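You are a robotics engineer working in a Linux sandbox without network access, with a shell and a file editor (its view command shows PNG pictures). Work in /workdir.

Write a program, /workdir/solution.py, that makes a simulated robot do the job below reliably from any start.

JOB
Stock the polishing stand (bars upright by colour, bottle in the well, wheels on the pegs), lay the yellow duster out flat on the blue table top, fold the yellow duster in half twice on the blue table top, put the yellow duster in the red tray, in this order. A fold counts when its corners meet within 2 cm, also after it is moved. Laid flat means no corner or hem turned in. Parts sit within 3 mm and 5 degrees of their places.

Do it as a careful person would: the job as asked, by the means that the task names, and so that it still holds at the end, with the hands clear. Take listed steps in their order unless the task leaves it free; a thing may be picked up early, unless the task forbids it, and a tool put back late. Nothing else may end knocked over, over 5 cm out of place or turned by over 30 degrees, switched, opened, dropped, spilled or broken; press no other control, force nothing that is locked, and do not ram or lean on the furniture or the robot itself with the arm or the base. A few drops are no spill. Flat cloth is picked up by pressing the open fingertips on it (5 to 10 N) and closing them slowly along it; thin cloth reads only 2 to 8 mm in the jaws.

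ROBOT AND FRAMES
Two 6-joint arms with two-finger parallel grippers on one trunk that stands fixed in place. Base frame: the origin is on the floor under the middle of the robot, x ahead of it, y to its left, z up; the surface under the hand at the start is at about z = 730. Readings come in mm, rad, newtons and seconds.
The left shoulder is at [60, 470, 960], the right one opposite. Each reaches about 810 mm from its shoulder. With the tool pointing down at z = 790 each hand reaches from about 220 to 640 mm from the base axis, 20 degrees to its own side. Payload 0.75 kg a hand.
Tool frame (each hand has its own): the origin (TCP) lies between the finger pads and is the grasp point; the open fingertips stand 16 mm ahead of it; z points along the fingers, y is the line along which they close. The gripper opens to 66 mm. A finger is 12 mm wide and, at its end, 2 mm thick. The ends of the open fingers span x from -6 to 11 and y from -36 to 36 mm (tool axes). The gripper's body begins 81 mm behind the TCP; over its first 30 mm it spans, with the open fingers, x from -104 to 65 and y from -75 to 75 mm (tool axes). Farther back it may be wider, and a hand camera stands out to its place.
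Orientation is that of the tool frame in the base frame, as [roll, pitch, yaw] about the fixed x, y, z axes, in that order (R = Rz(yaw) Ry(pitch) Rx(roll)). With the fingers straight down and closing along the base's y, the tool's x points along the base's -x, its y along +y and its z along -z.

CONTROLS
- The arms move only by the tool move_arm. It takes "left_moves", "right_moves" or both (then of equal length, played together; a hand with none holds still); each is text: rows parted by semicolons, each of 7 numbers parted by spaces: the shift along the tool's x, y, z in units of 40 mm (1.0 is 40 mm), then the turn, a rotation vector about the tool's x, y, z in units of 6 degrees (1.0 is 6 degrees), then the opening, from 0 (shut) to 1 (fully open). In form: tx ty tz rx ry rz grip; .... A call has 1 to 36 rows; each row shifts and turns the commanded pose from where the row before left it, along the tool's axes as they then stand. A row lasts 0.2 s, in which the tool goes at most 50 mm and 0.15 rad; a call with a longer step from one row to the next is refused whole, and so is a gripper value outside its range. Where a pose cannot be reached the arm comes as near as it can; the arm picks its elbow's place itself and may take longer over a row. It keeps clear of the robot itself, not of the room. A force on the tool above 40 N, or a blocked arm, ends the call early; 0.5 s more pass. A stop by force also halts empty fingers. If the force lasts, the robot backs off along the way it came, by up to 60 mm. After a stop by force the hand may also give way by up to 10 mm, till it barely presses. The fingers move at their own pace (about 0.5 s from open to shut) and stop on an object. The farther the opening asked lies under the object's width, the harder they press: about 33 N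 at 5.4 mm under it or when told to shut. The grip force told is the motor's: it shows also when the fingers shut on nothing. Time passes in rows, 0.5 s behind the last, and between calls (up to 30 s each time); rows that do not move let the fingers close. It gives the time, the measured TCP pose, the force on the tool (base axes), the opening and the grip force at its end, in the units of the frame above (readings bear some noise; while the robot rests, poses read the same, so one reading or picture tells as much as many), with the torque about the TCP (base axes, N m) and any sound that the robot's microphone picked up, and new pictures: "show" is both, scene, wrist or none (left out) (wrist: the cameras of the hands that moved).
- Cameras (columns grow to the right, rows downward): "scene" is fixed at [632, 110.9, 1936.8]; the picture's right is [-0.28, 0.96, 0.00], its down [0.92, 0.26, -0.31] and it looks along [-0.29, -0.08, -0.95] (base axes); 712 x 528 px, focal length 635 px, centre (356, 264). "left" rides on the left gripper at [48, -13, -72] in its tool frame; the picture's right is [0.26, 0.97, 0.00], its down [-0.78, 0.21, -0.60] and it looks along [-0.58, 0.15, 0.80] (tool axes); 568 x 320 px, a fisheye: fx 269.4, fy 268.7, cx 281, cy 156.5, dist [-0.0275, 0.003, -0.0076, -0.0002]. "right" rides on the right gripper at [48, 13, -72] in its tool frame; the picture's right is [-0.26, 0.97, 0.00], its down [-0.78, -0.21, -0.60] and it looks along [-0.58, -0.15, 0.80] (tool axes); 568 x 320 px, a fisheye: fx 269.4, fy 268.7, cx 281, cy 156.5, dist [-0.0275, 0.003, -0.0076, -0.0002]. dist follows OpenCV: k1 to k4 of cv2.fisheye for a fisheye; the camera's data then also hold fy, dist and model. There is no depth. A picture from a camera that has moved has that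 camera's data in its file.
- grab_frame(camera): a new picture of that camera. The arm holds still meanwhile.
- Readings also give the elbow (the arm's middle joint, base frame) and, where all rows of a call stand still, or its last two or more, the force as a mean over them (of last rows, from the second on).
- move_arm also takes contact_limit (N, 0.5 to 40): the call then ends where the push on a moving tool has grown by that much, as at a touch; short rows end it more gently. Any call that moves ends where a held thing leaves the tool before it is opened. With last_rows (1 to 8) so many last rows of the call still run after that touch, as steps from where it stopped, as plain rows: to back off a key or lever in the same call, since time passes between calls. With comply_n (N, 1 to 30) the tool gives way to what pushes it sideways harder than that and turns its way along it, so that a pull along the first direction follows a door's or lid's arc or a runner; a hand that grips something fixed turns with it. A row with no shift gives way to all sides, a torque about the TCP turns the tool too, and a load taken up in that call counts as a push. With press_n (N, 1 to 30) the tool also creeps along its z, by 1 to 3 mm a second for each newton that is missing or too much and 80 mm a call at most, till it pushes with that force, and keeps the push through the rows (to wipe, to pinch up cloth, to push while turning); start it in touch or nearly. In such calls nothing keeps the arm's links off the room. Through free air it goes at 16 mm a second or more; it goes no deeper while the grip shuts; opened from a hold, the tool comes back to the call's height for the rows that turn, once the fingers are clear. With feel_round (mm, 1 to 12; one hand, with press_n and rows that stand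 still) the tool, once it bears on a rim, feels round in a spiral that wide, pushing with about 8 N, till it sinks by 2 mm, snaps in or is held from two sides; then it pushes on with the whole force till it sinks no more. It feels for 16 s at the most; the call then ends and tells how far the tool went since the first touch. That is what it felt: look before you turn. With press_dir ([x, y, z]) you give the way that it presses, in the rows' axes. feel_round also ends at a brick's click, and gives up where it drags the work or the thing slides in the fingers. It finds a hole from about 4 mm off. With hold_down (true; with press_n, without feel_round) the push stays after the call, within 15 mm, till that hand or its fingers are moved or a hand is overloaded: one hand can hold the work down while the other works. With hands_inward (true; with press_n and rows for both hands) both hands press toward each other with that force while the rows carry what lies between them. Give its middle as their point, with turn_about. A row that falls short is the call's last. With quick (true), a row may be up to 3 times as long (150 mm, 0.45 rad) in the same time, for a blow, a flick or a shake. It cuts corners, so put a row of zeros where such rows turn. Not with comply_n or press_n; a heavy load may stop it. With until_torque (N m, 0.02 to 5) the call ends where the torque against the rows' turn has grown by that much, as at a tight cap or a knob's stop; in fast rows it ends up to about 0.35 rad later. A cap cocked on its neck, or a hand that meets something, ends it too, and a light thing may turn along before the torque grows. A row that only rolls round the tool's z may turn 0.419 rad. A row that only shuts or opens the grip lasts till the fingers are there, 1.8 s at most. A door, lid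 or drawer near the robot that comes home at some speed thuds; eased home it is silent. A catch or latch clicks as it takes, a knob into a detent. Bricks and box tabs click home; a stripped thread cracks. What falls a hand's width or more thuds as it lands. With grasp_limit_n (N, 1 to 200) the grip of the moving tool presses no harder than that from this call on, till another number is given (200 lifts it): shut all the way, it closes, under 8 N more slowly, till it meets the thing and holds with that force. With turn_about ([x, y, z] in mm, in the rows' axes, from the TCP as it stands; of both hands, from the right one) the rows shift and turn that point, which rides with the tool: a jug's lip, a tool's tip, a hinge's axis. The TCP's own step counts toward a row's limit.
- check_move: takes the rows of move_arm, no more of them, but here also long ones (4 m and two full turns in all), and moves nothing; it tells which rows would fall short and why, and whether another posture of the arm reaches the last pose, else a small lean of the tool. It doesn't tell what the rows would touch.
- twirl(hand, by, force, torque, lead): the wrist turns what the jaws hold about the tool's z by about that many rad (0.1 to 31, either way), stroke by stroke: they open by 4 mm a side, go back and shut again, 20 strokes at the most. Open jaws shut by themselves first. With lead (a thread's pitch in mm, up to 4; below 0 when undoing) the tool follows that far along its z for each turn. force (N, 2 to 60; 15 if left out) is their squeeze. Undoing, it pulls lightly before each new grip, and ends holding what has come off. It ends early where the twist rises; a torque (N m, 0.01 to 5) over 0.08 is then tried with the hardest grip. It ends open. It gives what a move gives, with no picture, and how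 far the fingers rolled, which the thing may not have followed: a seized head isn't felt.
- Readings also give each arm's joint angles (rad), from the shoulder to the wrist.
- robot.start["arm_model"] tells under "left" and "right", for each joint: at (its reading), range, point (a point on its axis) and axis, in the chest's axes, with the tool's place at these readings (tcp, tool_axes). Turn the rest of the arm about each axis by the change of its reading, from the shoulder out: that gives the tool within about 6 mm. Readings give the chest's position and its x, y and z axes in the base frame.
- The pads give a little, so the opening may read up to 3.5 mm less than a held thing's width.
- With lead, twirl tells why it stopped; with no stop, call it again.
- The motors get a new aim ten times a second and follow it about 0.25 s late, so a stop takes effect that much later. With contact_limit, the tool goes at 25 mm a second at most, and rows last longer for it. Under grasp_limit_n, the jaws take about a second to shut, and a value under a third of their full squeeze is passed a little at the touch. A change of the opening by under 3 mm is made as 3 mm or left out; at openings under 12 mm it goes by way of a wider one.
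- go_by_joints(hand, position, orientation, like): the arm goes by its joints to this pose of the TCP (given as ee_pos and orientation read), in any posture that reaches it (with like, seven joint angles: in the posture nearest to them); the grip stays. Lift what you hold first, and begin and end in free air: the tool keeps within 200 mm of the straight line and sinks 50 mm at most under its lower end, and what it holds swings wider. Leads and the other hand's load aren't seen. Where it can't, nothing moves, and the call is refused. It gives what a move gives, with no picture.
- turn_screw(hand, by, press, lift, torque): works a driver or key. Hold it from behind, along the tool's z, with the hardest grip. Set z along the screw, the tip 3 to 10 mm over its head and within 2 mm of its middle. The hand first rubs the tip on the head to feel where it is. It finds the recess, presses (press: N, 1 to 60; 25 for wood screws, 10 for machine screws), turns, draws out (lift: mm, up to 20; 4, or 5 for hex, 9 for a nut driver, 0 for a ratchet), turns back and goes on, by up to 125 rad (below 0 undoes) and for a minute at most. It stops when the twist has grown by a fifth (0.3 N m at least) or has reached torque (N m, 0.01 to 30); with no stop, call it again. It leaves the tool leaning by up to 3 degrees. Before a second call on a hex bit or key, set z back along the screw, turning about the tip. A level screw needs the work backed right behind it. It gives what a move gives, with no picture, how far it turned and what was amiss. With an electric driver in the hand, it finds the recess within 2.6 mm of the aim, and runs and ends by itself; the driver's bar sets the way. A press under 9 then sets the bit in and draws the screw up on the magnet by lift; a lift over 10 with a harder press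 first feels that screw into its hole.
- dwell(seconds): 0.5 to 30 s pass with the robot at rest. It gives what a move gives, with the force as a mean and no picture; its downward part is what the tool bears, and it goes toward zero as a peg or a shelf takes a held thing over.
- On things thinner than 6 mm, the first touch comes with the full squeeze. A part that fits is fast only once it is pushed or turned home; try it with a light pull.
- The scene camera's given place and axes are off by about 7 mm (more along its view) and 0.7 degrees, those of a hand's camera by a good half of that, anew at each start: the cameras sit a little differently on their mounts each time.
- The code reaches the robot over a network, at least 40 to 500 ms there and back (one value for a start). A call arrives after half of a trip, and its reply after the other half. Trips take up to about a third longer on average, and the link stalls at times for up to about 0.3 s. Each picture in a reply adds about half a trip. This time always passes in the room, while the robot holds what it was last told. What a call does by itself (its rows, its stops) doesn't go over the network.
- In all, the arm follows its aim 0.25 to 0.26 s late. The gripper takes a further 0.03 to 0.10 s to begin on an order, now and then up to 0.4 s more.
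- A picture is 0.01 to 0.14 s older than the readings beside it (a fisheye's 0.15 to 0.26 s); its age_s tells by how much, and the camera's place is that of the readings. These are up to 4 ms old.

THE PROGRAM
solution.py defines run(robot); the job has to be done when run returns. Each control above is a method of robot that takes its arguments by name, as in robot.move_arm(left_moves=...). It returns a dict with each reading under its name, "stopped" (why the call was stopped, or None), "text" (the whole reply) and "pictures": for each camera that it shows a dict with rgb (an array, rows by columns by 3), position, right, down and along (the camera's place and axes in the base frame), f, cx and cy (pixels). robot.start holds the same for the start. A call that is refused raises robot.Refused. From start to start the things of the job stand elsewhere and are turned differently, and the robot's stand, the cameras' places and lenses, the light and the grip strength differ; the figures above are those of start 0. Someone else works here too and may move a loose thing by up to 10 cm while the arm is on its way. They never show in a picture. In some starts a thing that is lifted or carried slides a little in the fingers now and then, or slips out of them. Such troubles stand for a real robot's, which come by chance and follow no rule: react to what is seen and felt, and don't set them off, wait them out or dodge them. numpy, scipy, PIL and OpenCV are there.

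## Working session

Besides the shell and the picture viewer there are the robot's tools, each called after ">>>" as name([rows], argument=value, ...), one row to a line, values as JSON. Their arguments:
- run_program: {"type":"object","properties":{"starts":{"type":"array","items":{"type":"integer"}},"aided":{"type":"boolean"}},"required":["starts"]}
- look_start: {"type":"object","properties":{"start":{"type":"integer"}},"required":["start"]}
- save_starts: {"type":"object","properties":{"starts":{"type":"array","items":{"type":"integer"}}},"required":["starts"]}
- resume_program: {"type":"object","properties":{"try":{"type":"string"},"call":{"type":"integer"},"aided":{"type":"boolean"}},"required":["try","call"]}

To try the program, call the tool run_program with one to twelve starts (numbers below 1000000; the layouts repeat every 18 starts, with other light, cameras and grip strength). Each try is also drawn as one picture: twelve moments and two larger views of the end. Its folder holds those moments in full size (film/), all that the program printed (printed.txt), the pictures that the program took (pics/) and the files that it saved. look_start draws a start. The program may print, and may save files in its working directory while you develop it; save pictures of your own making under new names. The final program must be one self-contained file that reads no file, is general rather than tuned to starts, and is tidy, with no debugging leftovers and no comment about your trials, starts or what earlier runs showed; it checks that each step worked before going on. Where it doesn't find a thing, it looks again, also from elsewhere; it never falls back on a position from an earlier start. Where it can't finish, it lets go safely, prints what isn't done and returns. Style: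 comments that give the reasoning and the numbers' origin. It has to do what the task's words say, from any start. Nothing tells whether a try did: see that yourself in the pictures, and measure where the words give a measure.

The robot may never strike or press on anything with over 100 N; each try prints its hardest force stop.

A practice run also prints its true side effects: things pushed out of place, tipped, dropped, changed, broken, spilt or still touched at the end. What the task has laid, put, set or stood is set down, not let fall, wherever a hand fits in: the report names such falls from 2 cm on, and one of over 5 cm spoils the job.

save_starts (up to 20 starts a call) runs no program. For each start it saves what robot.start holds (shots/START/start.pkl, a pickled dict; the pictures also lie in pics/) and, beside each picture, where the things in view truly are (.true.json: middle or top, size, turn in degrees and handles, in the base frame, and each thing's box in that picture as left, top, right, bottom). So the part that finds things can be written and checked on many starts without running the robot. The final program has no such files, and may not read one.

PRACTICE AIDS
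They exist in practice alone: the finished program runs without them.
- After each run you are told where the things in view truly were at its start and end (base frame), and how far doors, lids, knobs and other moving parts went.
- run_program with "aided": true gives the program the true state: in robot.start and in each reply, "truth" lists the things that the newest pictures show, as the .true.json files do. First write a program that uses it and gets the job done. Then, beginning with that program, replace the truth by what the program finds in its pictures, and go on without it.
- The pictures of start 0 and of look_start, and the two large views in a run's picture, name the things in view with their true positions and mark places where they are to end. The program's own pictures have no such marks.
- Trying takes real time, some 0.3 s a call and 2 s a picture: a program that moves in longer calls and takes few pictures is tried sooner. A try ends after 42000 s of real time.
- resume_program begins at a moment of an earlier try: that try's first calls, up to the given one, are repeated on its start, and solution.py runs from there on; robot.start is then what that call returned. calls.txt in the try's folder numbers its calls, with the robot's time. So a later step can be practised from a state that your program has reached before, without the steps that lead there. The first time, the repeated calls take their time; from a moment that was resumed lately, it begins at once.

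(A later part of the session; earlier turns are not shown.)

View /workdir/v/a.png

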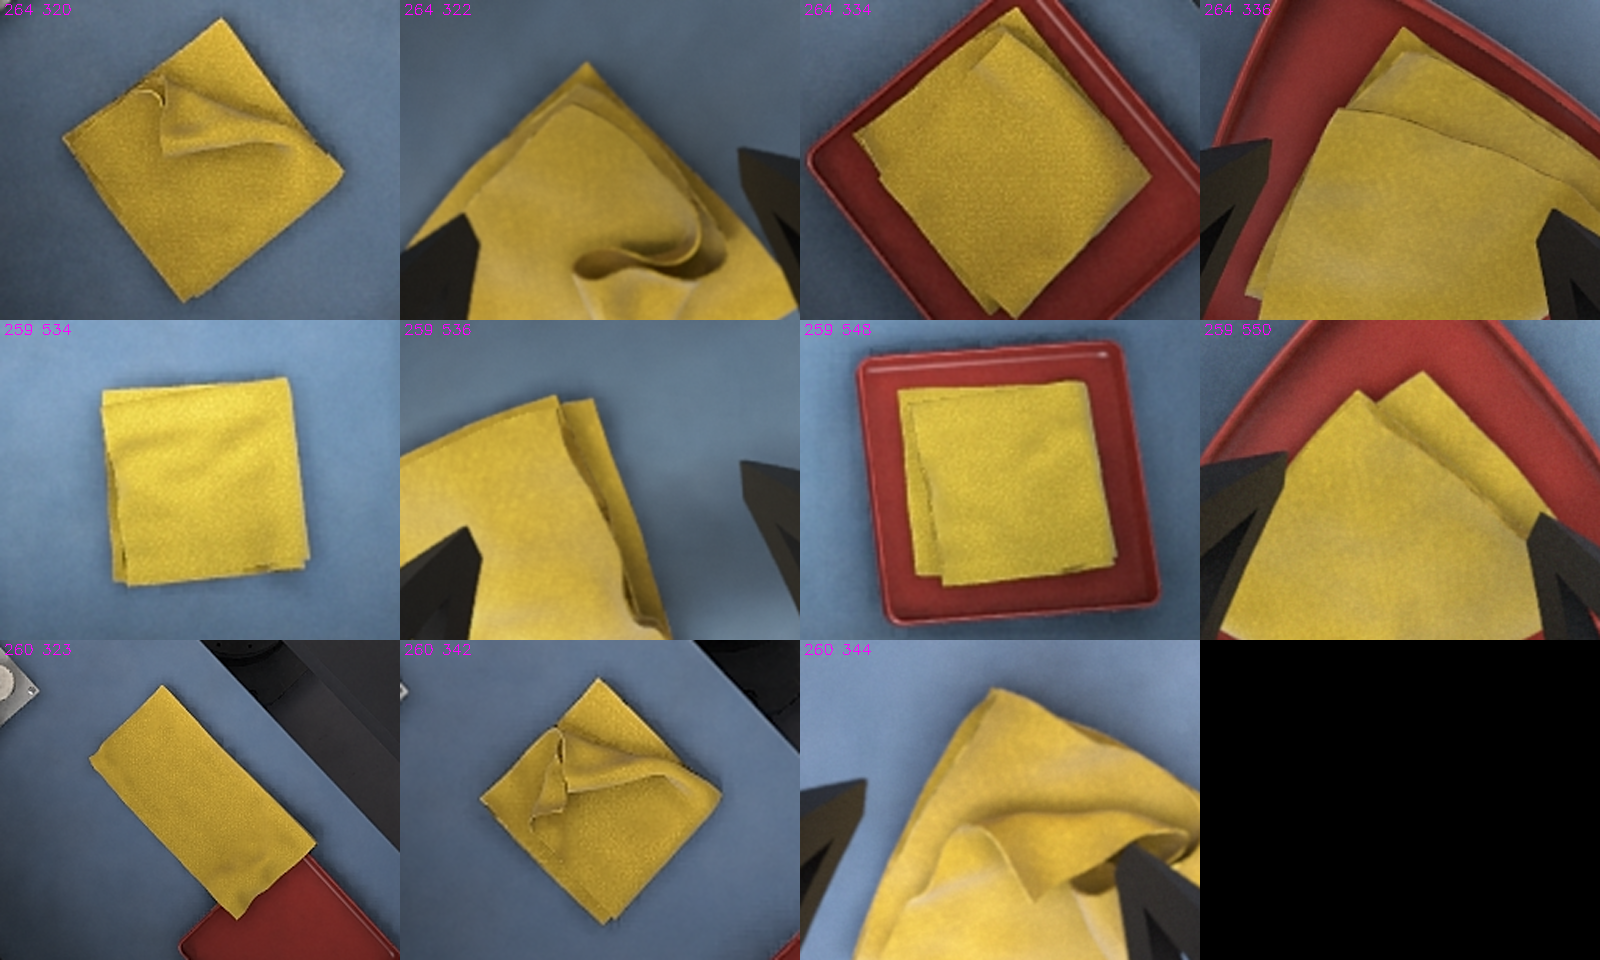

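```bash
cd /workdir && python3 dev/t161.py 173 | sed -E 's/ \[[0-9]+\. /[/g; s/ 0\.[0-9]{3} -?[0-9]+ / /g; s/@[0-9]+//g; s/^     //' ; grep -n "def folded" -A14 src/55_cloth.py; grep -n "def flat" -A12 src/55_cloth.py;  grep -n "def pointed" -A16 src/55_cloth.py; grep -n "^BLUNT" src/*.py
```

```text
242 TWFLIS
F1 [(13,1),(8,8)] T <2> <7> F2 [15 10][147.] s12 T {3,-1,10 -2,-3,13 -6,3,13} <11> TR [15 10][147.] s12 F {3,-1,10 -1,-2,13 -6,4,13} TR [14 9][147.] s11 F {3,-1,10 -1,-3,13 -5,3,13} TR [16 10][147.] s11 F {3,-1,10 -1,-3,13 -6,4,14} TR [15 9][147.] s12 F {3,-1,11 -1,-2,13 -5,4,14}rwTTTT!TWTRTTRTWRWW!TRTTTTWRWT!T!TWRTWTTRWILIOILILIO
243 TWS
F1 [(6,6),(8,8)] T <2> <3> F2 [20 13][150.] s5 T {8,0,2 11,-7,3 5,3,19} <13> TR [23 18][151.] s8 T {3,-4,1 7,-8,3 3,10,17} <19>tTRWFIWLL!IFIS
F1 [(8,7),(10,6)] T <14> <3> F2 [14 12][147.] s10 1.001 2 T {4,-1,2 5,-11,8 5,-10,9} <5> TR [12 9][150.] s6 1.001 1 T {3,0,2 6,-2,7 8,3,8} <7>
244 TF!WLFILS
F1 [(9,7),(7,6)] T <5> <6> F2 [18 13][147.] s13 T {2,2,1 5,-11,11 -3,-5,17} <11> TR [18 12][150.] s6 T {0,-1,2 2,-7,12 -6,2,17} <12>
245 TTWTRTTTLRLLLS
F1 [(4,1),(4,3)] T <2> <2> F2 [20 4][147.] s8 T {1,-1,2 -2,-3,18 0,0,20} <7> TR [21 10][148.] s7 T {0,-2,2 0,-2,18 5,7,19} <9>
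246 TTWLILISOILIS
F1 [(29,4),(46,44)] T <10> <2> F2 [(46, 22), (46, 44)][263.] s5 F {28,-34,12 23,198,3 20,220,43}rrrrrrrlILIOIWFIWILIOIRTTTWRTWLILIS
F1 [(41,27),(44,39)] T <30>rrrr!lRTTRWTWTTTRWW
247 TWILIF!IF!TWLIS
F1 [(12,9),(26,26)] T <4> <0> F2 [26 26][148.] s7 T {20,-17,0 22,-12,0 25,-6,4} <13> TR [29 29][150.] s10 1.001 -4 T {5,-3,1 10,2,1 20,21,3} <29>tWF!F!FLS
F1 [(27,21),(18,17)] T <64>rrr!!!!lTTTTRWRWTW!WL!TWLLFWIL
248 TW!TTRWFLILIOILIS
F1 [(18,17),(7,6)] T <3> <18> F2 [46 44][147.] s8 T {15,7,4 -25,25,-10 9,13,14} <25>r!!rrrlRWRRWFLILIOLIL
F1 [(9,9),(19,8)] T <5> <1> F2 [40 27][148.] s5 T {9,-2,0 -13,13,5 -10,15,31} <58>r!wfIWWWTTRWFILS
F1 [(13,13),(16,15)] T <15> <3> ONE F2 [(13, 13), (12, 12)][288.] s6 F {8,-10,0 -3,268,2 -13,274,1} ONE F2 [(13, 13), (7, 6)][286.] s7 1.001 2 F {8,-10,0 -6,272,2 -12,274,4} F2 [19 17][152.] s11 T {5,-9,0 -3,-5,16 -9,1,9} <19>
249 TTRTWFIS
F1 [(9,8),(9,7)] T <7> <2> F2 [16 14][146.] s16 T {6,-1,1 14,2,1 12,8,6} <11> TR [26 26][149.] s10 1.004 -3 T {3,-3,1 15,3,1 18,18,7} <26>tFIWWW!WLIS
F1 [(8,8),(18,11)] T <11> <2> ONE F2 [(8, 8), (9, 9)][283.] s10 F {6,-5,-1 -1,249,45 -6,256,41} ONE F2 [(8, 8), (9, 7)][283.] s10 F {6,-5,-1 -1,248,45 -5,254,40} ONE F2 [(8, 8), (9, 8)][283.] s11 F {6,-5,-1 -2,247,45 -5,254,40} ONE F2 [(8, 8), (8, 6)][283.] s10 F {6,-5,-1 -2,249,45 -5,254,40}rrrlFILFLF
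F1 [(10,7),(7,7)] T <9> <0> F2 [53 52][148.] s7 T {8,-4,1 -37,23,3 -17,14,4} <27>r!!!wlWTTWLILIOIWIS
F1 [(32,31),(8,7)] T <16> <9> F2 [62 58][149.] s8 T {3,5,7 -5,0,18 -15,56,21} <51>
250 TTTWTWRWWFLIS
F1 [(7,6),(20,13)] T <4> <3> ONE F2 [(2, 2), (20, 13)][278.] s7 F {-8,10,16 -11,269,34 -13,270,34} F2 [(68, 65), (20, 13)][272.] s14 F {-8,10,16 -12,204,18 -17,269,36} F2 [(67, 64), (20, 13)][271.] s13 F {-8,10,16 -12,205,18 -16,269,37} F2 [(66, 63), (20, 13)][269.] s13 F {-8,10,16 -12,205,18 -16,268,37}rrrlRWTWTTWTTWLILIOIFIWTWWILISOILILIOIWL
251 TWF!FRLS
F1 [] F
F1 [(19,13),(47,46)] FrrrrlIF!RILIFILIOLILIOLS
F1 [(32,19),(10,5)] T <22>rrrrlFRLS
F1 [(10,8),(9,8)] T <1> <8> F2 [25 16][201.] s8 F {-4,7,5 -16,-1,19 18,186,1}rwRWWFILIS
F1 [(25,7),(17,16)] T <8> <1> F2 [23 22][147.] s8 T {12,-9,1 -8,0,6 -4,-3,17} <46>rwrrlIFRLS
F1 [] F
252 TW!WL!TTWWFIS
F1 [(20,16),(27,27)] T <23>rrrlFIS
F1 [(8,8),(21,4)] T <7> <0> F2 [22 10][151.] s9 T {9,-2,0 0,-1,3 0,2,20} <19>rwWTWWWTTWRWLIS
F1 [(13,9),(16,15)] T <5> <5> F2 [25 12][150.] s11 T {7,-1,11 -1,7,24 -5,1,24} <17>r!wrrlRTTWILI
253 TW!WILIOILS
F1 [(15,15),(8,6)] T <2> <9> F2 [57 45][150.] s16 T {-9,14,2 15,-8,4 -16,25,38} <73>rw!lWL!LIS~LIS~OLIS
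F1 [(29,14),(20,10)] T <16> <9> F2 [35 18][149.] s16 T {9,-14,13 14,-12,22 3,-10,33} <44>rwTTT!RWIL!ILIL!IOILIS
F1 [(42,39),(40,22)] T <23>rrrlS
F1 [(22,16),(3,3)] T <20> <7> F2 [25 17][146.] s4 T {3,1,0 10,0,9 -6,7,22} <19>
196:    def folded(self, length):
197-        """Whether the outline is a neat rectangle, half the duster's side by `length`. A fold's bend takes up to 5 mm,
198-        and layers that miss each other by 2 cm add 1 cm or more."""
199-        size = np.sort(self.frame()[2])
200-        excess = (size / (SIDE / 2, length) - 1) * SIDE / 2
201-        return -11 < excess.min() and excess.max() < 10 and self.area > 0.93 * size.prod() and self.shortfalls().max() < 18
202-
203-    def tip(self, corner, out):
204-        """The outline's point, near where a corner is expected, that lies farthest `out`."""
205-        near = self.outline[self.free & (norm(self.outline - corner) < 70)]
206-        if not len(near):
207-            raise Lost
208-        return near[np.argmax(near @ out)]
209-
210-    def pointed(self, corner, out):
187:    def flat(self, blunt):
188-        return (self.area > 0.96 * SIDE ** 2 and np.abs(sides_of(self.rectangle()) - SIDE).max() < 14
189-                and sides_of(self.quad()).min() > SIDE - 24 and self.shortfalls().max() < blunt)
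190-
191-    def slack_corners(self):
192-        """The ends of the diagonals that ripples have shortened. The corners' roundness takes 8 mm of a taut one."""
193-        ends = np.array([self.nearest(corner) for corner in self.quad()])
194-        return ends[norm(ends - np.roll(ends, 2, 0)) < SIDE * 2 ** 0.5 - 13]
195-
196-    def folded(self, length):
197-        """Whether the outline is a neat rectangle, half the duster's side by `length`. A fold's bend takes up to 5 mm,
198-        and layers that miss each other by 2 cm add 1 cm or more."""
199-        size = np.sort(self.frame()[2])
210:    def pointed(self, corner, out):
211-        """Whether that tip is a whole corner. 8 mm from its point that is 16 mm wide, and one that is turned in 30 or more."""
212-        offsets = self.tip(corner, out) - self.outline
213-        note("POINTED", np.ptp(cross(offsets[(norm(offsets) < 60) & (offsets @ out < 8)], out)))
214-        return np.ptp(cross(offsets[(norm(offsets) < 60) & (offsets @ out < 8)], out)) < 25
215-
216-    def top_edge(self, tip, inward, along):
217-        """How far `inward` from a tip the last sharp edge runs along that side. It is the top layer's hem."""
218-        depths, slopes, steps = np.arange(-20, 55, 0.5), np.arange(-0.6, 0.61, 0.06), np.arange(-11, 12)
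219-        offsets = (depths[:, None, None] + slopes[:, None] * steps)[..., None] * np.r_[inward, 0] + (26 + steps[:, None]) * np.r_[along, 0]
220-        light = np.log(self.view.colours(self.view.project(at(tip, self.height) + offsets))[..., :2].mean(3) + 4)
221-        change = np.gradient(light.mean(2), axis=0)
222-        sharp = np.abs(change - median_filter(change, (13, 1)))      # a bulge's shading changes slowly
223-        best = sharp.max(1)
224-        # The weave makes up to 0.01, a hem 0.013 to 0.1.
225-        k = max((k for k in range(3, len(depths) - 3) if best[k] == best[k - 3:k + 4].max() > 0.012), default=best.argmax())
226-        return depths[k] - 12 * slopes[sharp[k].argmax()]
src/55_cloth.py:5:BLUNT = 10.0                            # a corner that stays so far inside the square is turned in
```

```bash
cd /workdir; ls sim | tr '\n' ' '; cat sim/d1.py; echo ----; cat sim/d2.py; echo ----; cat sim/d3.py; grep -n "def press" -A22 src/10_arm.py src/30_world.py src/50_stock.py | cut -d- -f3- | head -40; grep -n "def settle" -A16 src/10_arm.py | cut -d- -f2-; grep -n "^PLATFORM" src/*.py
```

```text
MUJOCO_LOG.TXT a.txt an.py b.txt cl.py cl_mj.py d1.py d2.py d3.py e0.py e1.py e2.py e3.py e4.py e5.py err1.txt err2.txt j1.log j1.py j10.log j10.py j11.log j11.py j12.py j13.py j2.log j2.py j3.log j3.py j4.log j4.py j5.log j5.py j5a.log j6.log j6.py j7.log j7.py j8.log j8.py j9.log j9.py q1.py q2.py r1.py r2.py r3.py r4.py r5.py r6.py r7.py rig.py st sweep.py u1.py """uncurl a standing corner"""
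from rig import *
import copy
OUT=np.array([1,-1,0])/2**.5; CI=N*(N-1); HEAD=np.arctan2(1,1)
def fresh(rest,c,muf=1.,kc=1.):
    s=Sim(c=c,yld=85.,air=15,muf=muf,kc=kc,tray=(900,900)); X=s.X(); X[:,2]=1.25; s.setX(X)
    ij=np.array(np.divmod(s.H[:,:2],N)).transpose(1,2,0); k=np.abs(ij-(N-1,0)).sum(2); s.hi=np.flatnonzero((k==1).all(1))[0]; s.rest[s.hi]=rest*DEG
    s.row({},0.6); s.P['air']=3; return s
def P(u,z,pitch=0,side=0):
    q=tips_at(np.array([146,-146,0.])-(17.2+u)*OUT+z*UP+side*np.cross(UP,OUT),HEAD,0,pitch*DEG); return q.p,q.R
def state(s):
    r=np.degrees(s.rest); o=np.delete(r,s.hi); t=s.X()[CI]; return 'z%d in%d rest%d other%d/%d'%(t[2],(np.array([146,-146,0])-t)@OUT,r[s.hi],o.min(),o.max())
def grip(s,u,z,film=None):
    s.put('left',*P(u,z),36)
    for w in (28,20,13,7,2.2): s.row({'left':(*P(u,z),w)},0.12)
    if film is not None: film.append(draw(s,az=45,el=8,scale=2.6,centre=np.array([110,-110,35.])))
    return s.clamp('left')
def arc(s,u,z,stations,film=None):
    S=[(u,z,0)]+[(u+a,b,c) for a,b,c in stations]; S=S+S[-2::-1]
    for a,b in zip(S,S[1:]):
        s.row({'left':(*P(*b),2.2)},max(.12,np.hypot(a[0]-b[0],a[1]-b[1])/130))
        if film is not None: film.append(draw(s,az=45,el=8,scale=2.6,centre=np.array([110,-110,35.])))
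    s.pins.pop('left',0); s.row({'left':(*P(u,z),44)},0.2); s.row({'left':(*P(u,z+40),44)},0.3)
if __name__=='__main__':
    t0=time.time()
    for c in (10,12,14,16): print(c,[state(fresh(r,c)) for r in (85,70)],time.time()-t0)
----
from d1 import *
t0=time.time(); film=[]
A={'low':[(8,25,0),(35,48,0),(70,45,0),(100,18,0)],'mid':[(8,25,0),(35,48,0),(70,48,0),(95,30,0)],'short':[(6,20,0),(25,36,0),(50,34,0),(68,18,0)],
   'high':[(8,25,0),(35,52,0),(70,58,0),(110,45,0)],'tilt20':[(8,25,0),(35,48,10),(70,48,20),(90,36,20)],'tilt35':[(8,25,0),(35,48,20),(75,52,35)]}
for name,st in A.items():
    s=fresh(85,14.2); f=film if name in('low','tilt20') else None; n=grip(s,-1,4,f); arc(s,-1,4,st,f); print(name,n,state(s),round(time.time()-t0))
    if f is not None: f.append(draw(s,az=45,el=8,scale=2.6,centre=np.array([110,-110,35.])))
show(film,5,.8)
for rest in (85,73):
  for z in (3,7):
    for u in (-10,-6,-2,2,6,10):
        s=fresh(rest,14.2); n=grip(s,u,z); arc(s,u,z,A['low'] if n else []); print(rest,z,u,n,state(s))
print(time.time()-t0)
----
from d1 import *
t0=time.time()
def A(u,z,p): return [(6,25,0),(.33*u,z+2,.3*p),(.66*u,z+10,.7*p),(u,z,p)]
L=[(110,45,0),(125,50,0),(140,55,0),(140,45,0),(100,50,0),(90,50,20),(110,50,20),(125,55,20),(60,50,40),(80,50,40),(100,55,40),(125,55,40),(125,50,-15)]
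for a in L[int(sys.argv[1])::2]:
    o=[]
    for c,z in ((14.2,3),(16,6)):
        s=fresh(85,c); n=grip(s,-1,z); arc(s,-1,z,A(*a)); o.append(state(s))
    print(a,o)
src/10_arm.py:224:    def press(self, arm, force, way):
        """Creep straight down, by about `way` mm, till the hand pushes with `force`."""
        rows = min(36, int(max(0.0, way) / 3.2) + 4)        # through the air it creeps 16 mm a second
        self.play({arm: [arm.pose.raised(-1.5)] * rows}, pressing=True,
                  press_n=force, press_dir=list(arm.aim_R.T @ -UP))

    def settle(self, goals, within=1.2, tries=3):
        """Correct what friction has left between the hands and their goals."""
        for _ in range(tries):
            off = {arm: [goal] for arm, goal in goals.items()
                   if norm((arm.pose.p - goal.p) * [1, 1, 0.5]) > within}
            if not off:
                return
            self.play(off)
230:    def settle(self, goals, within=1.2, tries=3):
        """Correct what friction has left between the hands and their goals."""
        for _ in range(tries):
            off = {arm: [goal] for arm, goal in goals.items()
                   if norm((arm.pose.p - goal.p) * [1, 1, 0.5]) > within}
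            if not off:
                return
            self.play(off)
src/00_head.py:17:PLATFORM_X, PLATFORM_Z = 182.0, 836.0   # front edge and top of the slab that carries the arms
```

```bash
cd /workdir/sim && cat > d4.py <<'E'
from d1 import *
t0=time.time()
L={'now':[(6,25,0),(35,50,12),(70,58,28),(105,52,40)],
   'low100':[(6,25,0),(35,50,0),(70,52,0),(100,28,0),(108,9,0)],
   'low130':[(6,25,0),(35,50,0),(80,58,0),(120,35,0),(135,9,0)],
   'low160':[(6,25,0),(35,55,0),(90,70,0),(145,40,0),(160,9,0)],
   'p30h25':[(6,25,0),(35,50,10),(80,58,20),(115,42,30),(128,25,30)],
   'p45h32':[(6,25,0),(35,50,15),(80,58,30),(125,32,45)],
   'far':[(6,25,0),(35,50,12),(80,62,28),(145,52,40)],
   'p55':[(6,25,0),(35,50,18),(70,58,38),(110,55,55)]}
for k in list(L)[int(sys.argv[1])::2]:
    o=[]
    for c,z,r in ((14.2,4,85),(18,8,85),(22,8,85)):
        s=fresh(r,c); n=grip(s,-1,z); arc(s,-1,z,L[k]); o.append(state(s))
    print(k,o,round(time.time()-t0),flush=True)
E
(timeout 50 python3 d4.py 0 & timeout 50 python3 d4.py 1; wait); grep -n "def clamp" -A14 rig.py cl.py | cut -d- -f3- | cut -c1-200; grep -n "def __init__" -A6 cl.py | cut -c1-220 | head -16
```

```text
now ['z1 in0 rest5 other0/11', 'z1 in0 rest3 other0/0', 'z1 in0 rest3 other0/0'] 5
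low100 ['z1 in0 rest4 other0/81', 'z1 in0 rest3 other0/81', 'z1 in0 rest3 other0/53'] 6
low130 ['z1 in0 rest4 other0/85', 'z1 in0 rest3 other0/60', 'z1 in0 rest3 other0/24'] 10
low160 ['z1 in0 rest4 other0/63', 'z1 in0 rest3 other0/25', 'z1 in0 rest3 other0/1'] 13
p30h25 ['z1 in0 rest5 other0/87', 'z1 in0 rest3 other0/59', 'z1 in0 rest3 other0/0'] 15
p45h32 ['z1 in0 rest4 other0/86', 'z1 in0 rest3 other0/47', 'z1 in0 rest3 other0/0'] 17
far ['z1 in0 rest5 other0/56', 'z1 in0 rest3 other0/6', 'z1 in0 rest3 other0/0'] 20
p55 ['z1 in0 rest4 other0/63', 'z1 in0 rest3 other0/0', 'z1 in0 rest3 other0/0'] 21
cl.py:95:    def clamp(s,n):
        p,R,w=s.hand(n); items=[]; layers=0; s.ext.pop(n,0)
        for x,z in ((-1.4,14),(8.2,14),(3.4,6),(3.4,-2),(11,-12)):
            hits=[h for h in s.cast(p+R@(x,0,z),R[:,1]) if abs(h[0])<w/2+3]; layers=max(layers,len(hits))
            items+=[(t,b,(x,(i-(len(hits)-1)/2)*2.4,z),0) for i,(_,t,b) in enumerate(hits)]
        s.fix(n,items); return layers
    def hand(s,n): a=s.aim[n]; return a[0]*1000,a[1],a[2]*1000
    def verts(s,p,R,w,n=None): return (FV+np.outer(FS*w/2,(0,1,0))+np.outer(2.5*(FS==s.ext.get(n,0)),(0,0,1)))@R.T+p
    def put(s,n,p,R,w): s.aim[n]=[p/1000,R.copy(),w/1000]; s.x[s.sl(n)]=s.verts(p,R,w); s.v[s.sl(n)]=0; s.xb=None
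    def row(s,goals,T=0.2):
        m=max(1,round(T/0.04)); k=int(T/m/s.P['dt']); was={n:s.verts(*s.hand(n),n) for n in s.aim}
        for n,(p,R,w) in goals.items(): s.aim[n]=[p/1000,R.copy(),w/1000]
        for j in range(m):
            for n in s.aim: s.v[s.sl(n)]=(was[n]+(j+1)/m*(s.verts(*s.hand(n),n)-was[n])-s.x[s.sl(n)])/k*(0.27 if s.lag and n in s.pins else 1)
            s.next=0
14:    def __init__(s,**k):
15-        P=s.P={**DEF,**k}; h=292/(N-1); g=(np.arange(N)-6)*h; s.x0=np.array([(x,y,0) for x in g for y in g])/1000
16-        s.tri=np.array([t for i in range(N-1) for j in range(N-1) for a in [i*N+j] for t in ((a,a+N,a+N+1),(a,a+N+1,a+1))]); E={}
17-        for t in s.tri:
18-            for i in range(3): E[t[i],t[(i+1)%3]]=t[(i+2)%3]
19-        s.H=np.array([(a,b,c,E[b,a]) for (a,b),c in E.items() if a<b and (b,a) in E]); s.E=np.array(sorted({tuple(sorted(e)) for e in E})); ne=len(s.E)
20-        s.D=sp.csr_matrix((np.tile([-1.,1],ne),s.E.ravel(),np.arange(ne+1)*2),(ne,NV)); s.DT=s.D.T.tocsr(); s.L0=np.linalg.norm(s.D@s.x0,axis=1)*1000; s.L=s.L0.copy()
```

```bash
cd /workdir && grep -h "SPREAD?" runs/173_start246/out.txt | sed -n 8p | cut -c1-250; cat > dev/t171.py <<'E'
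import glob,re
o=[]
for d in sorted(glob.glob('/workdir/runs/17[0-4]_*')):
    try: L=open(d+'/out.txt')
    except: continue
    for l in L:
        m=re.match(r'\[(\d+) (\d+)s (\d+)w\] SPREAD\?(.*)',l)
        if not m: continue
        c=re.search(r'\[\[.*?\]\]',m.group(4))
        if not c: continue
        import numpy as np
        c=np.array(eval(c.group(0)),float); z=c[:,2]-(730 if c[:,2].min()>500 else 0); s=np.linalg.norm((c-np.roll(c,1,0))[:,:2],axis=1)
        if s.min()>262 and (z>=10).sum()>=1 and int(m.group(2))<900: o.append((int(m.group(2)),d[-12:],m.group(1),m.group(3),np.c_[c[:,:2],z].astype(int).tolist()))
for x in sorted(o)[:24]: print(*x)
E
python3 dev/t171.py; grep -n "def resumed" -A22 dev/debug.py | cut -d- -f2- | cut -c1-220; grep -n "def wpeek" -A8 dev/debug.py dev/exp.py | cut -c1-200; sed -n '/^class Arm/,/def joints_at/p' src/10_arm.py | head -70
```

```text
[270 622s 1020w] SPREAD? CLOTH [[589, 170, 1], [294, 186, 1], [278, -100, 1], [549, -109, 1]] top 11.00 open 0.99
428 170_start228 211 566 [[271, -121, 8], [285, 157, 19], [549, 177, 1], [551, -118, 8]]
446 170_start228 218 589 [[271, -121, 8], [273, 161, 14], [549, 177, 1], [551, -118, 8]]
475 172_start231 228 708 [[565, 178, 3], [555, -115, 15], [271, -105, 1], [275, 172, 1]]
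482 174_start256 236 610 [[285, 290, 3], [564, 265, 1], [546, -11, 1], [275, -2, 14]]
491 170_start228 237 630 [[278, -131, 8], [271, 156, 19], [554, 175, 1], [564, -121, 8]]
508 174_start261 233 631 [[569, 167, 2], [533, -123, 17], [250, -92, 1], [280, 181, 1]]
515 172_start231 247 743 [[570, 174, 2], [566, -121, 14], [276, -114, 1], [279, 168, 1]]
535 173_start243 235 718 [[273, -122, 1], [273, 156, 14], [558, 160, 1], [555, -137, 1]]
541 173_start242 248 883 [[564, 297, 1], [533, 9, 14], [257, 32, 4], [277, 321, 3]]
546 170_start228 254 740 [[268, -134, 9], [267, 153, 19], [552, 165, 1], [550, -132, 8]]
561 173_start242 255 908 [[564, 298, 1], [533, 9, 14], [247, 33, 2], [277, 321, 3]]
561 174_start254 256 756 [[547, 286, 1], [261, 262, 20], [275, -19, 1], [543, 13, 1]]
564 172_start237 248 732 [[278, 84, 22], [554, 77, 4], [565, 366, 5], [272, 369, 1]]
565 170_start228 261 761 [[268, -134, 9], [267, 152, 16], [551, 165, 1], [550, -131, 8]]
584 173_start243 254 768 [[265, -126, 1], [275, 159, 14], [561, 159, 1], [556, -137, 1]]
590 174_start254 269 782 [[547, 286, 1], [261, 262, 20], [272, -20, 1], [543, 13, 1]]
593 173_start249 270 970 [[555, -130, 3], [574, 150, 14], [289, 172, 1], [272, -115, 9]]
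596 173_start242 273 943 [[567, 295, 1], [541, 6, 14], [251, 26, 1], [278, 316, 3]]
606 174_start257 320 736 [[548, 187, 2], [269, 182, 1], [259, -104, 7], [547, -104, 12]]
610 170_start228 280 797 [[273, -141, 8], [271, 146, 18], [556, 161, 1], [561, -135, 8]]
623 174_start263 277 824 [[261, 250, 1], [276, -13, 1], [545, -45, 2], [524, 225, 32]]
630 174_start257 331 757 [[548, 186, 3], [269, 182, 1], [259, -104, 7], [547, -104, 12]]
631 170_start220 295 922 [[271, 270, 5], [549, 264, 3], [553, -27, 1], [291, -3, 29]]
652 174_start254 286 871 [[545, 283, 1], [256, 259, 11], [280, -25, 3], [547, 10, 1]]
51:def resumed(robot):
    """The checkpoint, of those named in dev/resume.txt, that fits the state in which this run begins."""
    if robot.start['time'] < 0.5: return None
    class U(pickle.Unpickler):
        def persistent_load(s, i): return i
    def miss(path):
        d = U(open(path, 'rb')).load()
        return sum(norm(d['arms'][n]['read_pose'][1] - robot.start[n + '_ee_pos']) for n in ('left', 'right'))
    paths = ['/workdir/runs/' + l.strip() for l in open('/workdir/dev/resume.txt') if l.strip()]
    best = min(paths, key=miss); note('resumed', best, miss(best))
    return best
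def true(w, name): return [t for t in (w.robot.truth or []) if t['name'] == name]
def cloth_truth(w, tag=''):
    if tag in ('tent', 'sheet', 'laid') or tag.endswith('!'): w.look()
    t = true(w, 'yellow duster')
    if not t: note(tag, 'no cloth truth'); return None
    c = np.array(t[0]['own_corners']); c[:, 2] -= 730
    note(tag, 'CLOTH', c.astype(int).tolist(), 'top', t[0]['top_z'] - 730, 'open', t[0].get('lies_open'))
    return c
def report(w, tag, cloth, ok=None):
    t = true(w, 'yellow duster'); m, ahead, size = cloth.frame()
    words = [np.round(size), 'short %d' % cloth.shortfalls().max(), 'fill %.3f' % (cloth.area / size.prod()), round(angle_of(ahead) / DEG), ok]
    if t:
class Arm:
    """One arm. Its joint angles are taken in the right arm's sense and always with the elbow up."""

    def __init__(self, name, start):
        self.name = name
        model = start["arm_model"][name]
        points, chest = np.array(model["point"]), np.array([0.0, 0.0, start["chest position"][2]])
        upper = points[3] - points[1]
        self.shoulder = points[1] + chest
        self.upper, self.fore = norm(upper), norm(points[5] - points[3])
        self.hand = norm(np.array(model["tcp"]) - points[5])
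        self.crook = np.arctan2(norm(upper[:2]), upper[2]) - model["at"][1]
        ranges = np.delete(np.array(model["range"]), 2, axis=0)
        # Stay off the joints' ends, off the stretched elbow and off the straight wrist.
        self.low = np.maximum(ranges[:, 0] + 0.08, [-9, -9, self.crook + 0.27, -2.0, 0.2, -9])
        self.high = np.minimum(ranges[:, 1] - 0.06, [9, 9, 2.75, 2.0, 9, 9])
        self.senses = np.where([1, 0, 0, 1, 0, 1], -np.sign(self.shoulder[1]), 1)      # the left arm is the mirror image
        self.offset = np.zeros(6)       # true joint angles less their readings, found by calibration
        self.side = np.zeros(6)         # the way each joint last moved, -1 to 1
        self.slack = np.zeros(3)        # how far the aim lies inside what the hand presses on
        self.aim_R = DOWN.copy()        # rows are given in the commanded axes; they start straight down
        self.opening = FULL_OPEN
        self.read(start)

    def read(self, reply):
        turn = Rotation.from_euler("xyz", reply[self.name + "_orientation"]).as_matrix()
        self.read_pose = Pose(reply[self.name + "_ee_pos"], turn)
        self.read_q = self.solve(self.read_pose)
        self.strayed = np.abs(np.delete(reply[self.name + "_joint angles"], 2) * self.senses - self.read_q).max() > 0.4
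        self.width = reply[self.name + "_width"]
        self.force = np.array(reply[self.name + "_contact_force"])

    @property
    def q(self):
        return self.read_q + self.offset

    @property
    def pose(self):
        return self.forward(self.q)

    def joints_at(self, q):
```

```bash
cd /workdir && grep -l "resumed(" dev/main*.py | tr '\n' ' '; f=$(ls -t $(grep -l "resumed(" dev/main*.py) | head -1); tail -22 $f | cut -c1-170; sed -n '/^def restore/,/^def resumed/p' dev/debug.py | cut -c1-200; sed -n '/def look/,/return view/p' src/30_world.py | head -50; sed -n '/    def play/,/    def press/p' src/10_arm.py
```

```text
dev/main_c2.py dev/main_d1.py dev/main_d2.py dev/main_d3.py dev/main_d4.py dev/main_e1.py dev/main_e2.py dev/main_e3.py dev/main_e4.py dev/main_f1.py dev/main_g1.py dev/main_g2.py dev/main_g3.py dev/main_g4.py dev/main_h.py dev/main_h1.py dev/main_h2.py dev/main_k1.py dev/main_k2.py dev/main_k3.py dev/main_k4.py dev/main_k5.py dev/main_p1.py dev/main_p2.py dev/main_p3.py def run(robot):
    w = restore(Folder, robot, resumed(robot))
    try:
        job = queued(); cloth = rel(w, 'start')
        exec(job, globals(), dict(w=w, c=cloth))
    except Exception:
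        note(traceback.format_exc()[-260:])
def restore(cls, robot, path):
    w = cls.__new__(cls); w.robot = Spy(robot); w.left = Arm.__new__(Arm); w.right = Arm.__new__(Arm); w.arms = (w.left, w.right); w.sightings = []
    class U(pickle.Unpickler):
        def persistent_load(s, i): return Pose(i[1], i[2]) if i[0] == 'Pose' else getattr(w, i[1]) if i[0] == 'Arm' else Part(i[1], Pose(i[2], i[3])) if i[0] == 'Part' else None
    d = U(open(path, 'rb')).load(); w.__dict__.update(d['w'])
    for k, v in d['arms'].items(): getattr(w, k).__dict__.update(v)
    for a in w.arms: a.senses = np.where([1, 0, 0, 1, 0, 1], -np.sign(a.shoulder[1]), 1); a.strayed = False
    _STATE['n'] = d['n']
    if not w.robot.truth: w.robot.truth = d['truth']
    return w
def resumed(robot):
    def look(self, arm=None):
        """A new picture from an arm's camera, or from the scene camera."""
        name = arm.name if arm else "scene"
        picture = self.robot.grab_frame(camera=name)["pictures"][name]
        read_q = arm.read_q if arm else None
        view = View(picture, self.camera_pose(arm, read_q, self.errors))
        view.arm, view.read_q = arm, read_q
        if arm:
            rows, columns = np.indices(view.clear.shape)
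            view.clear = np.hypot(columns - view.lens.centre[0], rows - view.lens.centre[1]) < 265   # the lens's rim
            for body in finger_bodies(arm.width):
                view.cover(arm.pose(body), 3)
        else:
            for body in arm_bodies(self.left) + arm_bodies(self.right):
                view.cover(body, 0)
            view.cover(box_points(-240, PLATFORM_X, -590, 590, PLATFORM_Z - 60, PLATFORM_Z), 0)
        if name not in self.references:
            self.references[name] = view.table_chroma(self.over_table(view.spots(), -10))
        view.reference = self.references[name]
        return view
    def play(self, q):
        """How far friction leaves each joint behind its aim: half the gap between the step responses
        in the two directions. It grows with the load, so at the shoulder with the wrist's reach."""
        reach = norm((self.joints_at(q)[1] - self.shoulder)[:2])
        return np.array([2.2, 2.5 + 0.028 * reach, 4.0, 2.0, 2.0, 1.0]) * 1e-3

    def find_aim(self):
        """Reckon the commanded axes anew, since stops change them. Parked, the hand droops 22 mrad from them."""
        self.aim_R = rot(-0.022 * rot_z(self.q[0])[:, 1]) @ self.forward(self.read_q + self.play(self.q) * self.side).R

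    def aims(self, path):
        """Poses to command so that the true hand runs through `path`, friction allowed for."""
        last, side = self.q, self.side.copy()
        poses, sides = [self.forward(self.read_q + self.play(last) * side).moved(self.slack)], [side]
        for pose in path:
            q = np.clip(self.solve(pose), self.low - 0.05, self.high + 0.05)
            side = np.clip(side + (q - last) / 1e-3, -1, 1)     # a step of 2 mrad counts as a reversal
            poses.append(self.forward(q - self.offset + self.play(q) * side))
            sides.append(side)
            last = q
        return poses, sides

    def swing(self, goal, here=None, speed=34.0):
        """A path through free air: the TCP on a straight line, the wrist unwinding as its joints must."""
        here = here or self.pose
        q0, q1 = self.solve(here), self.solve(goal)

        def along(part):
            by_joints = self.forward(q0 + part * (q1 - q0))
            return Pose(here.p + part * (goal.p - here.p), by_joints.R)

        steps = [along(part) for part in np.linspace(0, 1, 9)]
        if min(self.room(pose) for pose in steps[1:-1]) < min(0.0, self.room(here)):
            def along(part):
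                return self.forward(q0 + part * (q1 - q0))
            steps = [along(part) for part in np.linspace(0, 1, 9)]
        return [along(part) for part in eased(rows_needed(steps, speed))]


def rows_needed(poses, speed):
    pairs = list(zip(poses, poses[1:]))
    return max(sum(norm(b.p - a.p) for a, b in pairs) / speed,
               sum(norm(rotvec(b.R @ a.R.T)) for a, b in pairs) / 0.11)


def eased(rows):
    """Fractions of a way that takes `rows` rows at full speed, with a soft start and stop."""
    count = int(np.ceil(rows + (1.5 if rows > 1 else 0.5)))
    index = np.arange(count) + 0.5
    pace = np.minimum(1.0, np.minimum(index, count - index) / 1.5)
    return np.cumsum(pace) / pace.sum()


def line(start, goal, speed=30.0):
    """A straight path, `speed` mm a row at the most."""
    return [start.toward(goal, part) for part in eased(rows_needed([start, goal], speed))]


def through(poses, speed=30.0):
    return [pose for a, b in zip(poses, poses[1:]) for pose in line(a, b, speed)]


class Mover:
    """Plays paths of true tool poses on the robot."""

    def __init__(self, robot):
        self.robot = robot
        self.left, self.right = Arm("left", robot.start), Arm("right", robot.start)
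        self.arms = (self.left, self.right)

    def other(self, arm):
        return self.left if arm is self.right else self.right

    def play(self, paths, openings=None, pressing=False, **options):
        """Run {arm: poses}. `openings` gives an arm one width, or one for each pose.

        With `pressing` the path ends against something. Returns why the robot stopped, or None.
        """
        count = max(len(path) for path in paths.values())
        tracks = {}
        for arm, path in paths.items():
            widths = list(np.atleast_1d((openings or {}).get(arm, arm.opening)))
            widths += widths[-1:] * (count - len(widths))
            tracks[arm] = (*arm.aims(list(path) + [path[-1]] * (count - len(path))), widths)
        rows = {arm: [] for arm in paths}
        for i in range(count):
            pieces = max(max(norm(aims[i + 1].p - aims[i].p) / ROW_MM,
                             norm(rotvec(aims[i + 1].R @ aims[i].R.T)) / ROW_RAD)
                         for aims, _, _ in tracks.values())
            pieces = int(pieces / (3 if options.get("quick") else 1)) + 1
            for arm, (aims, sides, widths) in tracks.items():
                step = ((aims[i + 1].p - aims[i].p) / pieces, rotvec(aims[i + 1].R @ aims[i].R.T) / pieces)
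                rows[arm] += [(*step, widths[i], sides[i + 1])] * pieces
        stopped = None
        for first in range(0, len(next(iter(rows.values()))), 36):
            stopped = self.send({arm: rows[arm][first:first + 36] for arm in paths}, options)
            if stopped:
                break
        for arm, path in paths.items():
            short = path[-1].p[2] - arm.pose.p[2]
            arm.slack = min(0.0, short) * UP if pressing and not stopped else np.zeros(3)
        return stopped

    def send(self, rows, options):
        texts, turns = {}, {}
        for arm, steps in rows.items():
            R, lines, turns[arm] = arm.aim_R, [], []
            for shift, turn, width, _ in steps:
                numbers = [*(R.T @ shift / 40), *(R.T @ turn / (6 * DEG)), np.clip(width / FULL_OPEN, 0, 1)]
                lines.append(" ".join("%.5f" % number for number in numbers))
                R = rot(turn) @ R
                turns[arm].append(R)
            texts[arm.name + "_moves"] = ";".join(lines)
        try:
            reply = self.robot.move_arm(**texts, **options)
        except self.robot.Refused as reason:
            raise Failed("a move was refused: %s" % reason)
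        for arm in self.arms:
            arm.read(reply)
        for arm, steps in rows.items():
            done = -1
            if reply["stopped"]:
                words = reply["stopped"].replace(":", " ").replace(",", " ").split()
                numbers = [int(b) for a, b in zip(words, words[1:]) if a == "row" and b.isdigit()]
                done = min(numbers[0], len(steps)) - 1 if numbers else -1
            arm.aim_R, arm.opening, arm.side = turns[arm][done], steps[done][2], steps[done][3]
            if "measured" in (reply["stopped"] or "") or norm(rotvec(arm.aim_R @ arm.read_pose.R.T)) > 5 * DEG:
                arm.aim_R = arm.read_pose.R     # the robot has taken its aim back to where it stands
        return reply["stopped"]

    def regain_posture(self, arm, goal):
        """Bring an arm whose elbow or wrist has flipped over to a goal in free air, in the posture that all plans assume."""
        q = arm.solve(goal)
        try:
            arm.read(self.robot.go_by_joints(hand=arm.name, position=goal.p.tolist(), like=np.insert(q * arm.senses, 2, 0).tolist(),
                                             orientation=Rotation.from_matrix(goal.R).as_euler("xyz").tolist()))
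        except self.robot.Refused:
            return
        arm.aim_R, arm.slack = goal.R, np.zeros(3)

    def go(self, arm, *goals, speed=30.0, opening=None, **options):
        """Straight lines through the goals."""
        openings = None if opening is None else {arm: opening}
        return self.play({arm: through([arm.pose, *goals], speed)}, openings, **options)

    def hold_still(self, openings, rows=1, **options):
        """Rows without motion, in which the fingers go to {arm: width, or one width for each row}."""
        steps = {arm: [(np.zeros(3), np.zeros(3), width, arm.side) for width in np.resize(widths, rows)]
                 for arm, widths in openings.items()}
        return self.send(steps, options)

    def press(self, arm, force, way):
```

```bash
cd /workdir && cat > dev/main_u.py <<'E'
def hems_cross(cloth, tip, out):
    offsets = cloth.outline[cloth.free] - tip
    depth, aside = -offsets @ out, offsets @ left_of(out)
    fits = [np.polyfit(depth[m], aside[m], 1) for side in (1, -1) for m in [(24 < depth) & (depth < 50) & (np.abs(side * aside - depth) < 25)]]
    d = (fits[1][1] - fits[0][1]) / (fits[0][0] - fits[1][0])
    w = np.polyval(fits[0] - fits[1], 37) / 2
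    return tip + (w - 37) * out + np.polyval(fits[0] + fits[1], 37) / 2 * left_of(out)
def eye2(w, arm, pose, corner, out):
    S = []
    for place in eyeing(pose, out):
        w.fly(arm, place, opening=SPAN)
        cloth = cloth_in(w.look(arm), 0.0); tip = cloth.tip(corner, out)
        S.append((cloth.view.pose.p, at(tip, 0), at(hems_cross(cloth, tip, out), 0)))
    R = []
    for k in (1, 2):
        sl = [(s[0] - s[k]) / (s[0] - s[k])[2] for s in S]
        R.append(S[0][k] + sl[0] * ((S[0][k] - S[1][k])[:2] @ out) / ((sl[1] - sl[0])[:2] @ out))
    a = np.array(true(w, 'yellow duster')[0]['own_corners']); a = a[norm(a[:, :2] - corner).argmin()]
    note('EYE tip', np.round(R[0] - (0, 0, 730), 1), 'base', np.round(R[1] - (0, 0, 730), 1), 'true', a - (0, 0, 730), 'in', round((R[1] - R[0])[:2] @ out, 1))
    return R[0], R[1], a
def tru(w, arm, corner, tag, pic=True):
    if not pic: return
    w.look(arm); a = np.array(true(w, 'yellow duster')[0]['own_corners']); a = a[norm(a - tips(arm)).argmin()]
    note(' ', tag, 'w %.1f' % arm.width, 'tips', np.round(tips(arm) - (0, 0, 730), 1), 'corner', a - (0, 0, 730), 'in tool', np.round(arm.pose.inv()(a) - PINCH, 1))
def bend(pose, out, stations):
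    turned = [(at(pose(PINCH)[:2] - step * out, height), rot(angle * DEG * np.r_[left_of(out), 0]) @ pose.R) for step, height, angle in paced(stations, 14)]
    return [Pose(point - R @ PINCH, R) for point, R in turned]
def trial(w, corner, out, z=5.5, inside=17, stations=None, pic=True, least=7, span=32):
    arm, pose, pitch = w.flap_grip(corner, out); w.park(w.other(arm))
    tip, base, a = eye2(w, arm, pose, corner, out)
    if a[2] - 730 < least: return False
    grip = pose.moved(np.r_[base[:2] - inside * out, base[2] - 1 + z + (pose(PINCH)[2] - 735.5)] - pose(PINCH))
    w.go(arm, hovering(grip, 30), grip, speed=12, opening=span); w.settle({arm: grip}, 0.8)
    tru(w, arm, corner, 'open', pic)
    w.hold_still({arm: closing(span, 5)}, len(closing(span, 5)), grasp_limit_n=200)
    note('  shut %.1f' % arm.width, np.round(tips(arm) - grip(PINCH), 1), 'pitch', round(pitch / DEG)); tru(w, arm, corner, 'shut', pic)
    path = bend(grip, out, stations) if stations else bending_back(grip, out, pitch)
    cols = w.obstacles(); note('  clear', round(min(cols.clearance(p(hand_points(6))) for p in path)), round(min(map(arm.room, path)), 2))
    w.play({arm: path}); tru(w, arm, corner, 'far', pic)
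    w.play({arm: path[:0:-1] + [grip]}); w.let_go(arm)
    return True
def run(robot):
    w = restore(Folder, robot, resumed(robot))
    try:
        cloth = w.duster(); cloth_truth(w, 'start')
        C = {k: (c, unit(c - cloth.middle)) for k, s in dict(NL=(-1, 1), NR=(-1, -1), FL=(1, 1), FR=(1, -1)).items() for c in [max(cloth.quad(), key=lambda c: c @ s)]}
        exec(open('/workdir/dev/job_u.txt').read(), globals(), dict(w=w, c=cloth, C=C))
    except Exception:
        note(traceback.format_exc()[-400:])
E
cat > dev/job_u.txt <<'E'
trial(w,*C['NL']); trial(w,*C['NL'],z=8); trial(w,*C['NL'],least=99)
E
echo 170_start228/ck218.pkl > dev/resume.txt; ls runs/170_start228/ck218.pkl; ./b.sh main_u
cat > dev/t172.py <<'E'
from off import *
import re
exec(open('/workdir/dev/main_u.py').read().split('def eye2')[0])
rows=[]
for d in sorted(glob.glob('/workdir/runs/174_*')):
    if d.endswith('255'): continue
    last=None
    for l in open(d+'/out.txt'):
        m=re.match(r'\[(\d+) .*?\] EYED (\d) (\w+) (\[.*?\]) (\[.*?\])',l)
        if not m: continue
        n,k,arm,c,o=m.groups(); c=np.array(eval(c)); out=unit(np.array(eval(o)))
        if k=='1': last=n; continue
        try:
            S=[]
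            for q in (last,n):
                v=load(d+'/v%03d.pkl'%int(q)); cl=cloth_in(v,0.); tip=cl.tip(c,out); S.append((v.pose.p,at(tip,0),at(hems_cross(cl,tip,out),0)))
            R=[]
            for k in (1,2):
                sl=[(s[0]-s[k])/(s[0]-s[k])[2] for s in S]; R.append(S[0][k]+sl[0]*((S[0][k]-S[1][k])[:2]@out)/((sl[1]-sl[0])[:2]@out))
            a=np.array([t for t in v.truth if t['name']=='yellow duster'][0]['own_corners']); j=norm(a[:,:2]-c).argmin()
            rows.append((int(d[-3:]),int(n),arm=='left',j%2,*out,*R[0],*R[1],*a[j]))
        except Exception as e: print(d[-3:],n,repr(e)[:60])
np.save('/tmp/eye.npy',np.array(rows,float))
E
(cd dev && nohup python3 t172.py > /tmp/t172.log 2>&1 &) ; sleep 4; cat /tmp/t172.log
```

```text
runs/170_start228/ck218.pkl
<string>:4: RankWarning: Polyfit may be poorly conditioned
```

>>> resume_program(try="170_start228", call=218, aided=true)

```text
start 228: the program ran to its end; ended at 480 s after 19 calls; force stops 1, the hardest at 40 N; side effects: none; picture: runs/175_start228/film.png
truly, at the start (base frame, mm): compound bar middle [317.0, -146.0, 766.0], turned -97.0 degrees; compound bar middle [318.0, -277.0, 766.0], turned -119.0 degrees; compound bar middle [337.0, -82.0, 766.0], turned 106.0 degrees; felt wheel middle [254.0, -140.0, 739.0], turned -4.0 degrees; felt wheel middle [236.0, -265.0, 739.0], turned 100.0 degrees; felt wheel middle [296.0, -342.0, 739.0], turned 86.0 degrees; polish bottle middle [274.0, -411.0, 770.0], turned 124.0 degrees; yellow duster middle [437.0, 41.0, 744.0], its own corners [[463.0, 10.0, 731.0], [443.0, -96.0, 733.0], [366.0, 31.0, 746.0], [494.0, 161.0, 731.0]], 28% lying open; blue table top top [393.0, 30.0, 730.0], turned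 90.0 degrees; red tray top [350.0, 325.0, 734.0], turned 90.0 degrees; red tray middle [350.0, 325.0, 742.0], turned -90.0 degrees
truly, at the end (base frame, mm): compound bar middle [461.0, -193.0, 774.0], turned -90.0 degrees; compound bar middle [461.0, -251.0, 774.0], turned -90.0 degrees; compound bar middle [463.0, -313.0, 774.0], turned 90.0 degrees; felt wheel middle [400.0, -196.0, 747.0], turned 0.0 degrees; felt wheel middle [400.0, -280.0, 747.0], turned -105.0 degrees; felt wheel middle [400.0, -364.0, 747.0], turned 71.0 degrees; polish bottle middle [461.0, -380.0, 778.0], turned 149.0 degrees; yellow duster middle [396.0, 32.0, 731.0], its own corners [[259.0, -116.0, 738.0], [262.0, 156.0, 758.0], [538.0, 186.0, 731.0], [544.0, -109.0, 738.0]], 98% lying open; blue table top top [393.0, 30.0, 730.0], turned 90.0 degrees; red tray top [350.0, 325.0, 734.0], turned 90.0 degrees; brown spares box lid flap middle [328.0, -637.0, 731.0], turned to 0.0 degrees (shut 90.0, open 0.0); red tray middle [350.0, 325.0, 742.0], turned -90.0 degrees; brown spares box left lid wing middle [232.0, -735.0, 731.0], turned to 0.0 degrees (shut 90.0, open 0.0); brown spares box lid middle [328.0, -738.0, 731.0], turned to 0.0 degrees (shut 90.0, open 0.0); brown spares box right lid wing middle [424.0, -735.0, 731.0], turned to 0.0 degrees (shut 90.0, open 0.0); brown spares box back wall middle [328.0, -845.0, 731.0], turned to -0.0 degrees (shut 90.0, open 0.0)
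truly, parts that move: brown spares box lid flap turns from 90 (shut) to 0 (open) degrees: 0 at the start, 0 to 0 on the way, 0 at the end; brown spares box left lid wing turns from 90 (shut) to 0 (open) degrees: 0 at the start, 0 to 0 on the way, 0 at the end; brown spares box lid turns from 90 (shut) to 0 (open) degrees: 0 at the start, 0 to 0 on the way, 0 at the end; brown spares box right lid wing turns from 90 (shut) to 0 (open) degrees: 0 at the start, 0 to 0 on the way, 0 at the end; brown spares box back wall turns from 90 (shut) to 0 (open) degrees: -0 at the start, -0 to -0 on the way, -0 at the end; brown spares box left back ear turns from 90 (shut) to 0 (open) degrees: 0 at the start, 0 to 0 on the way, 0 at the end
```

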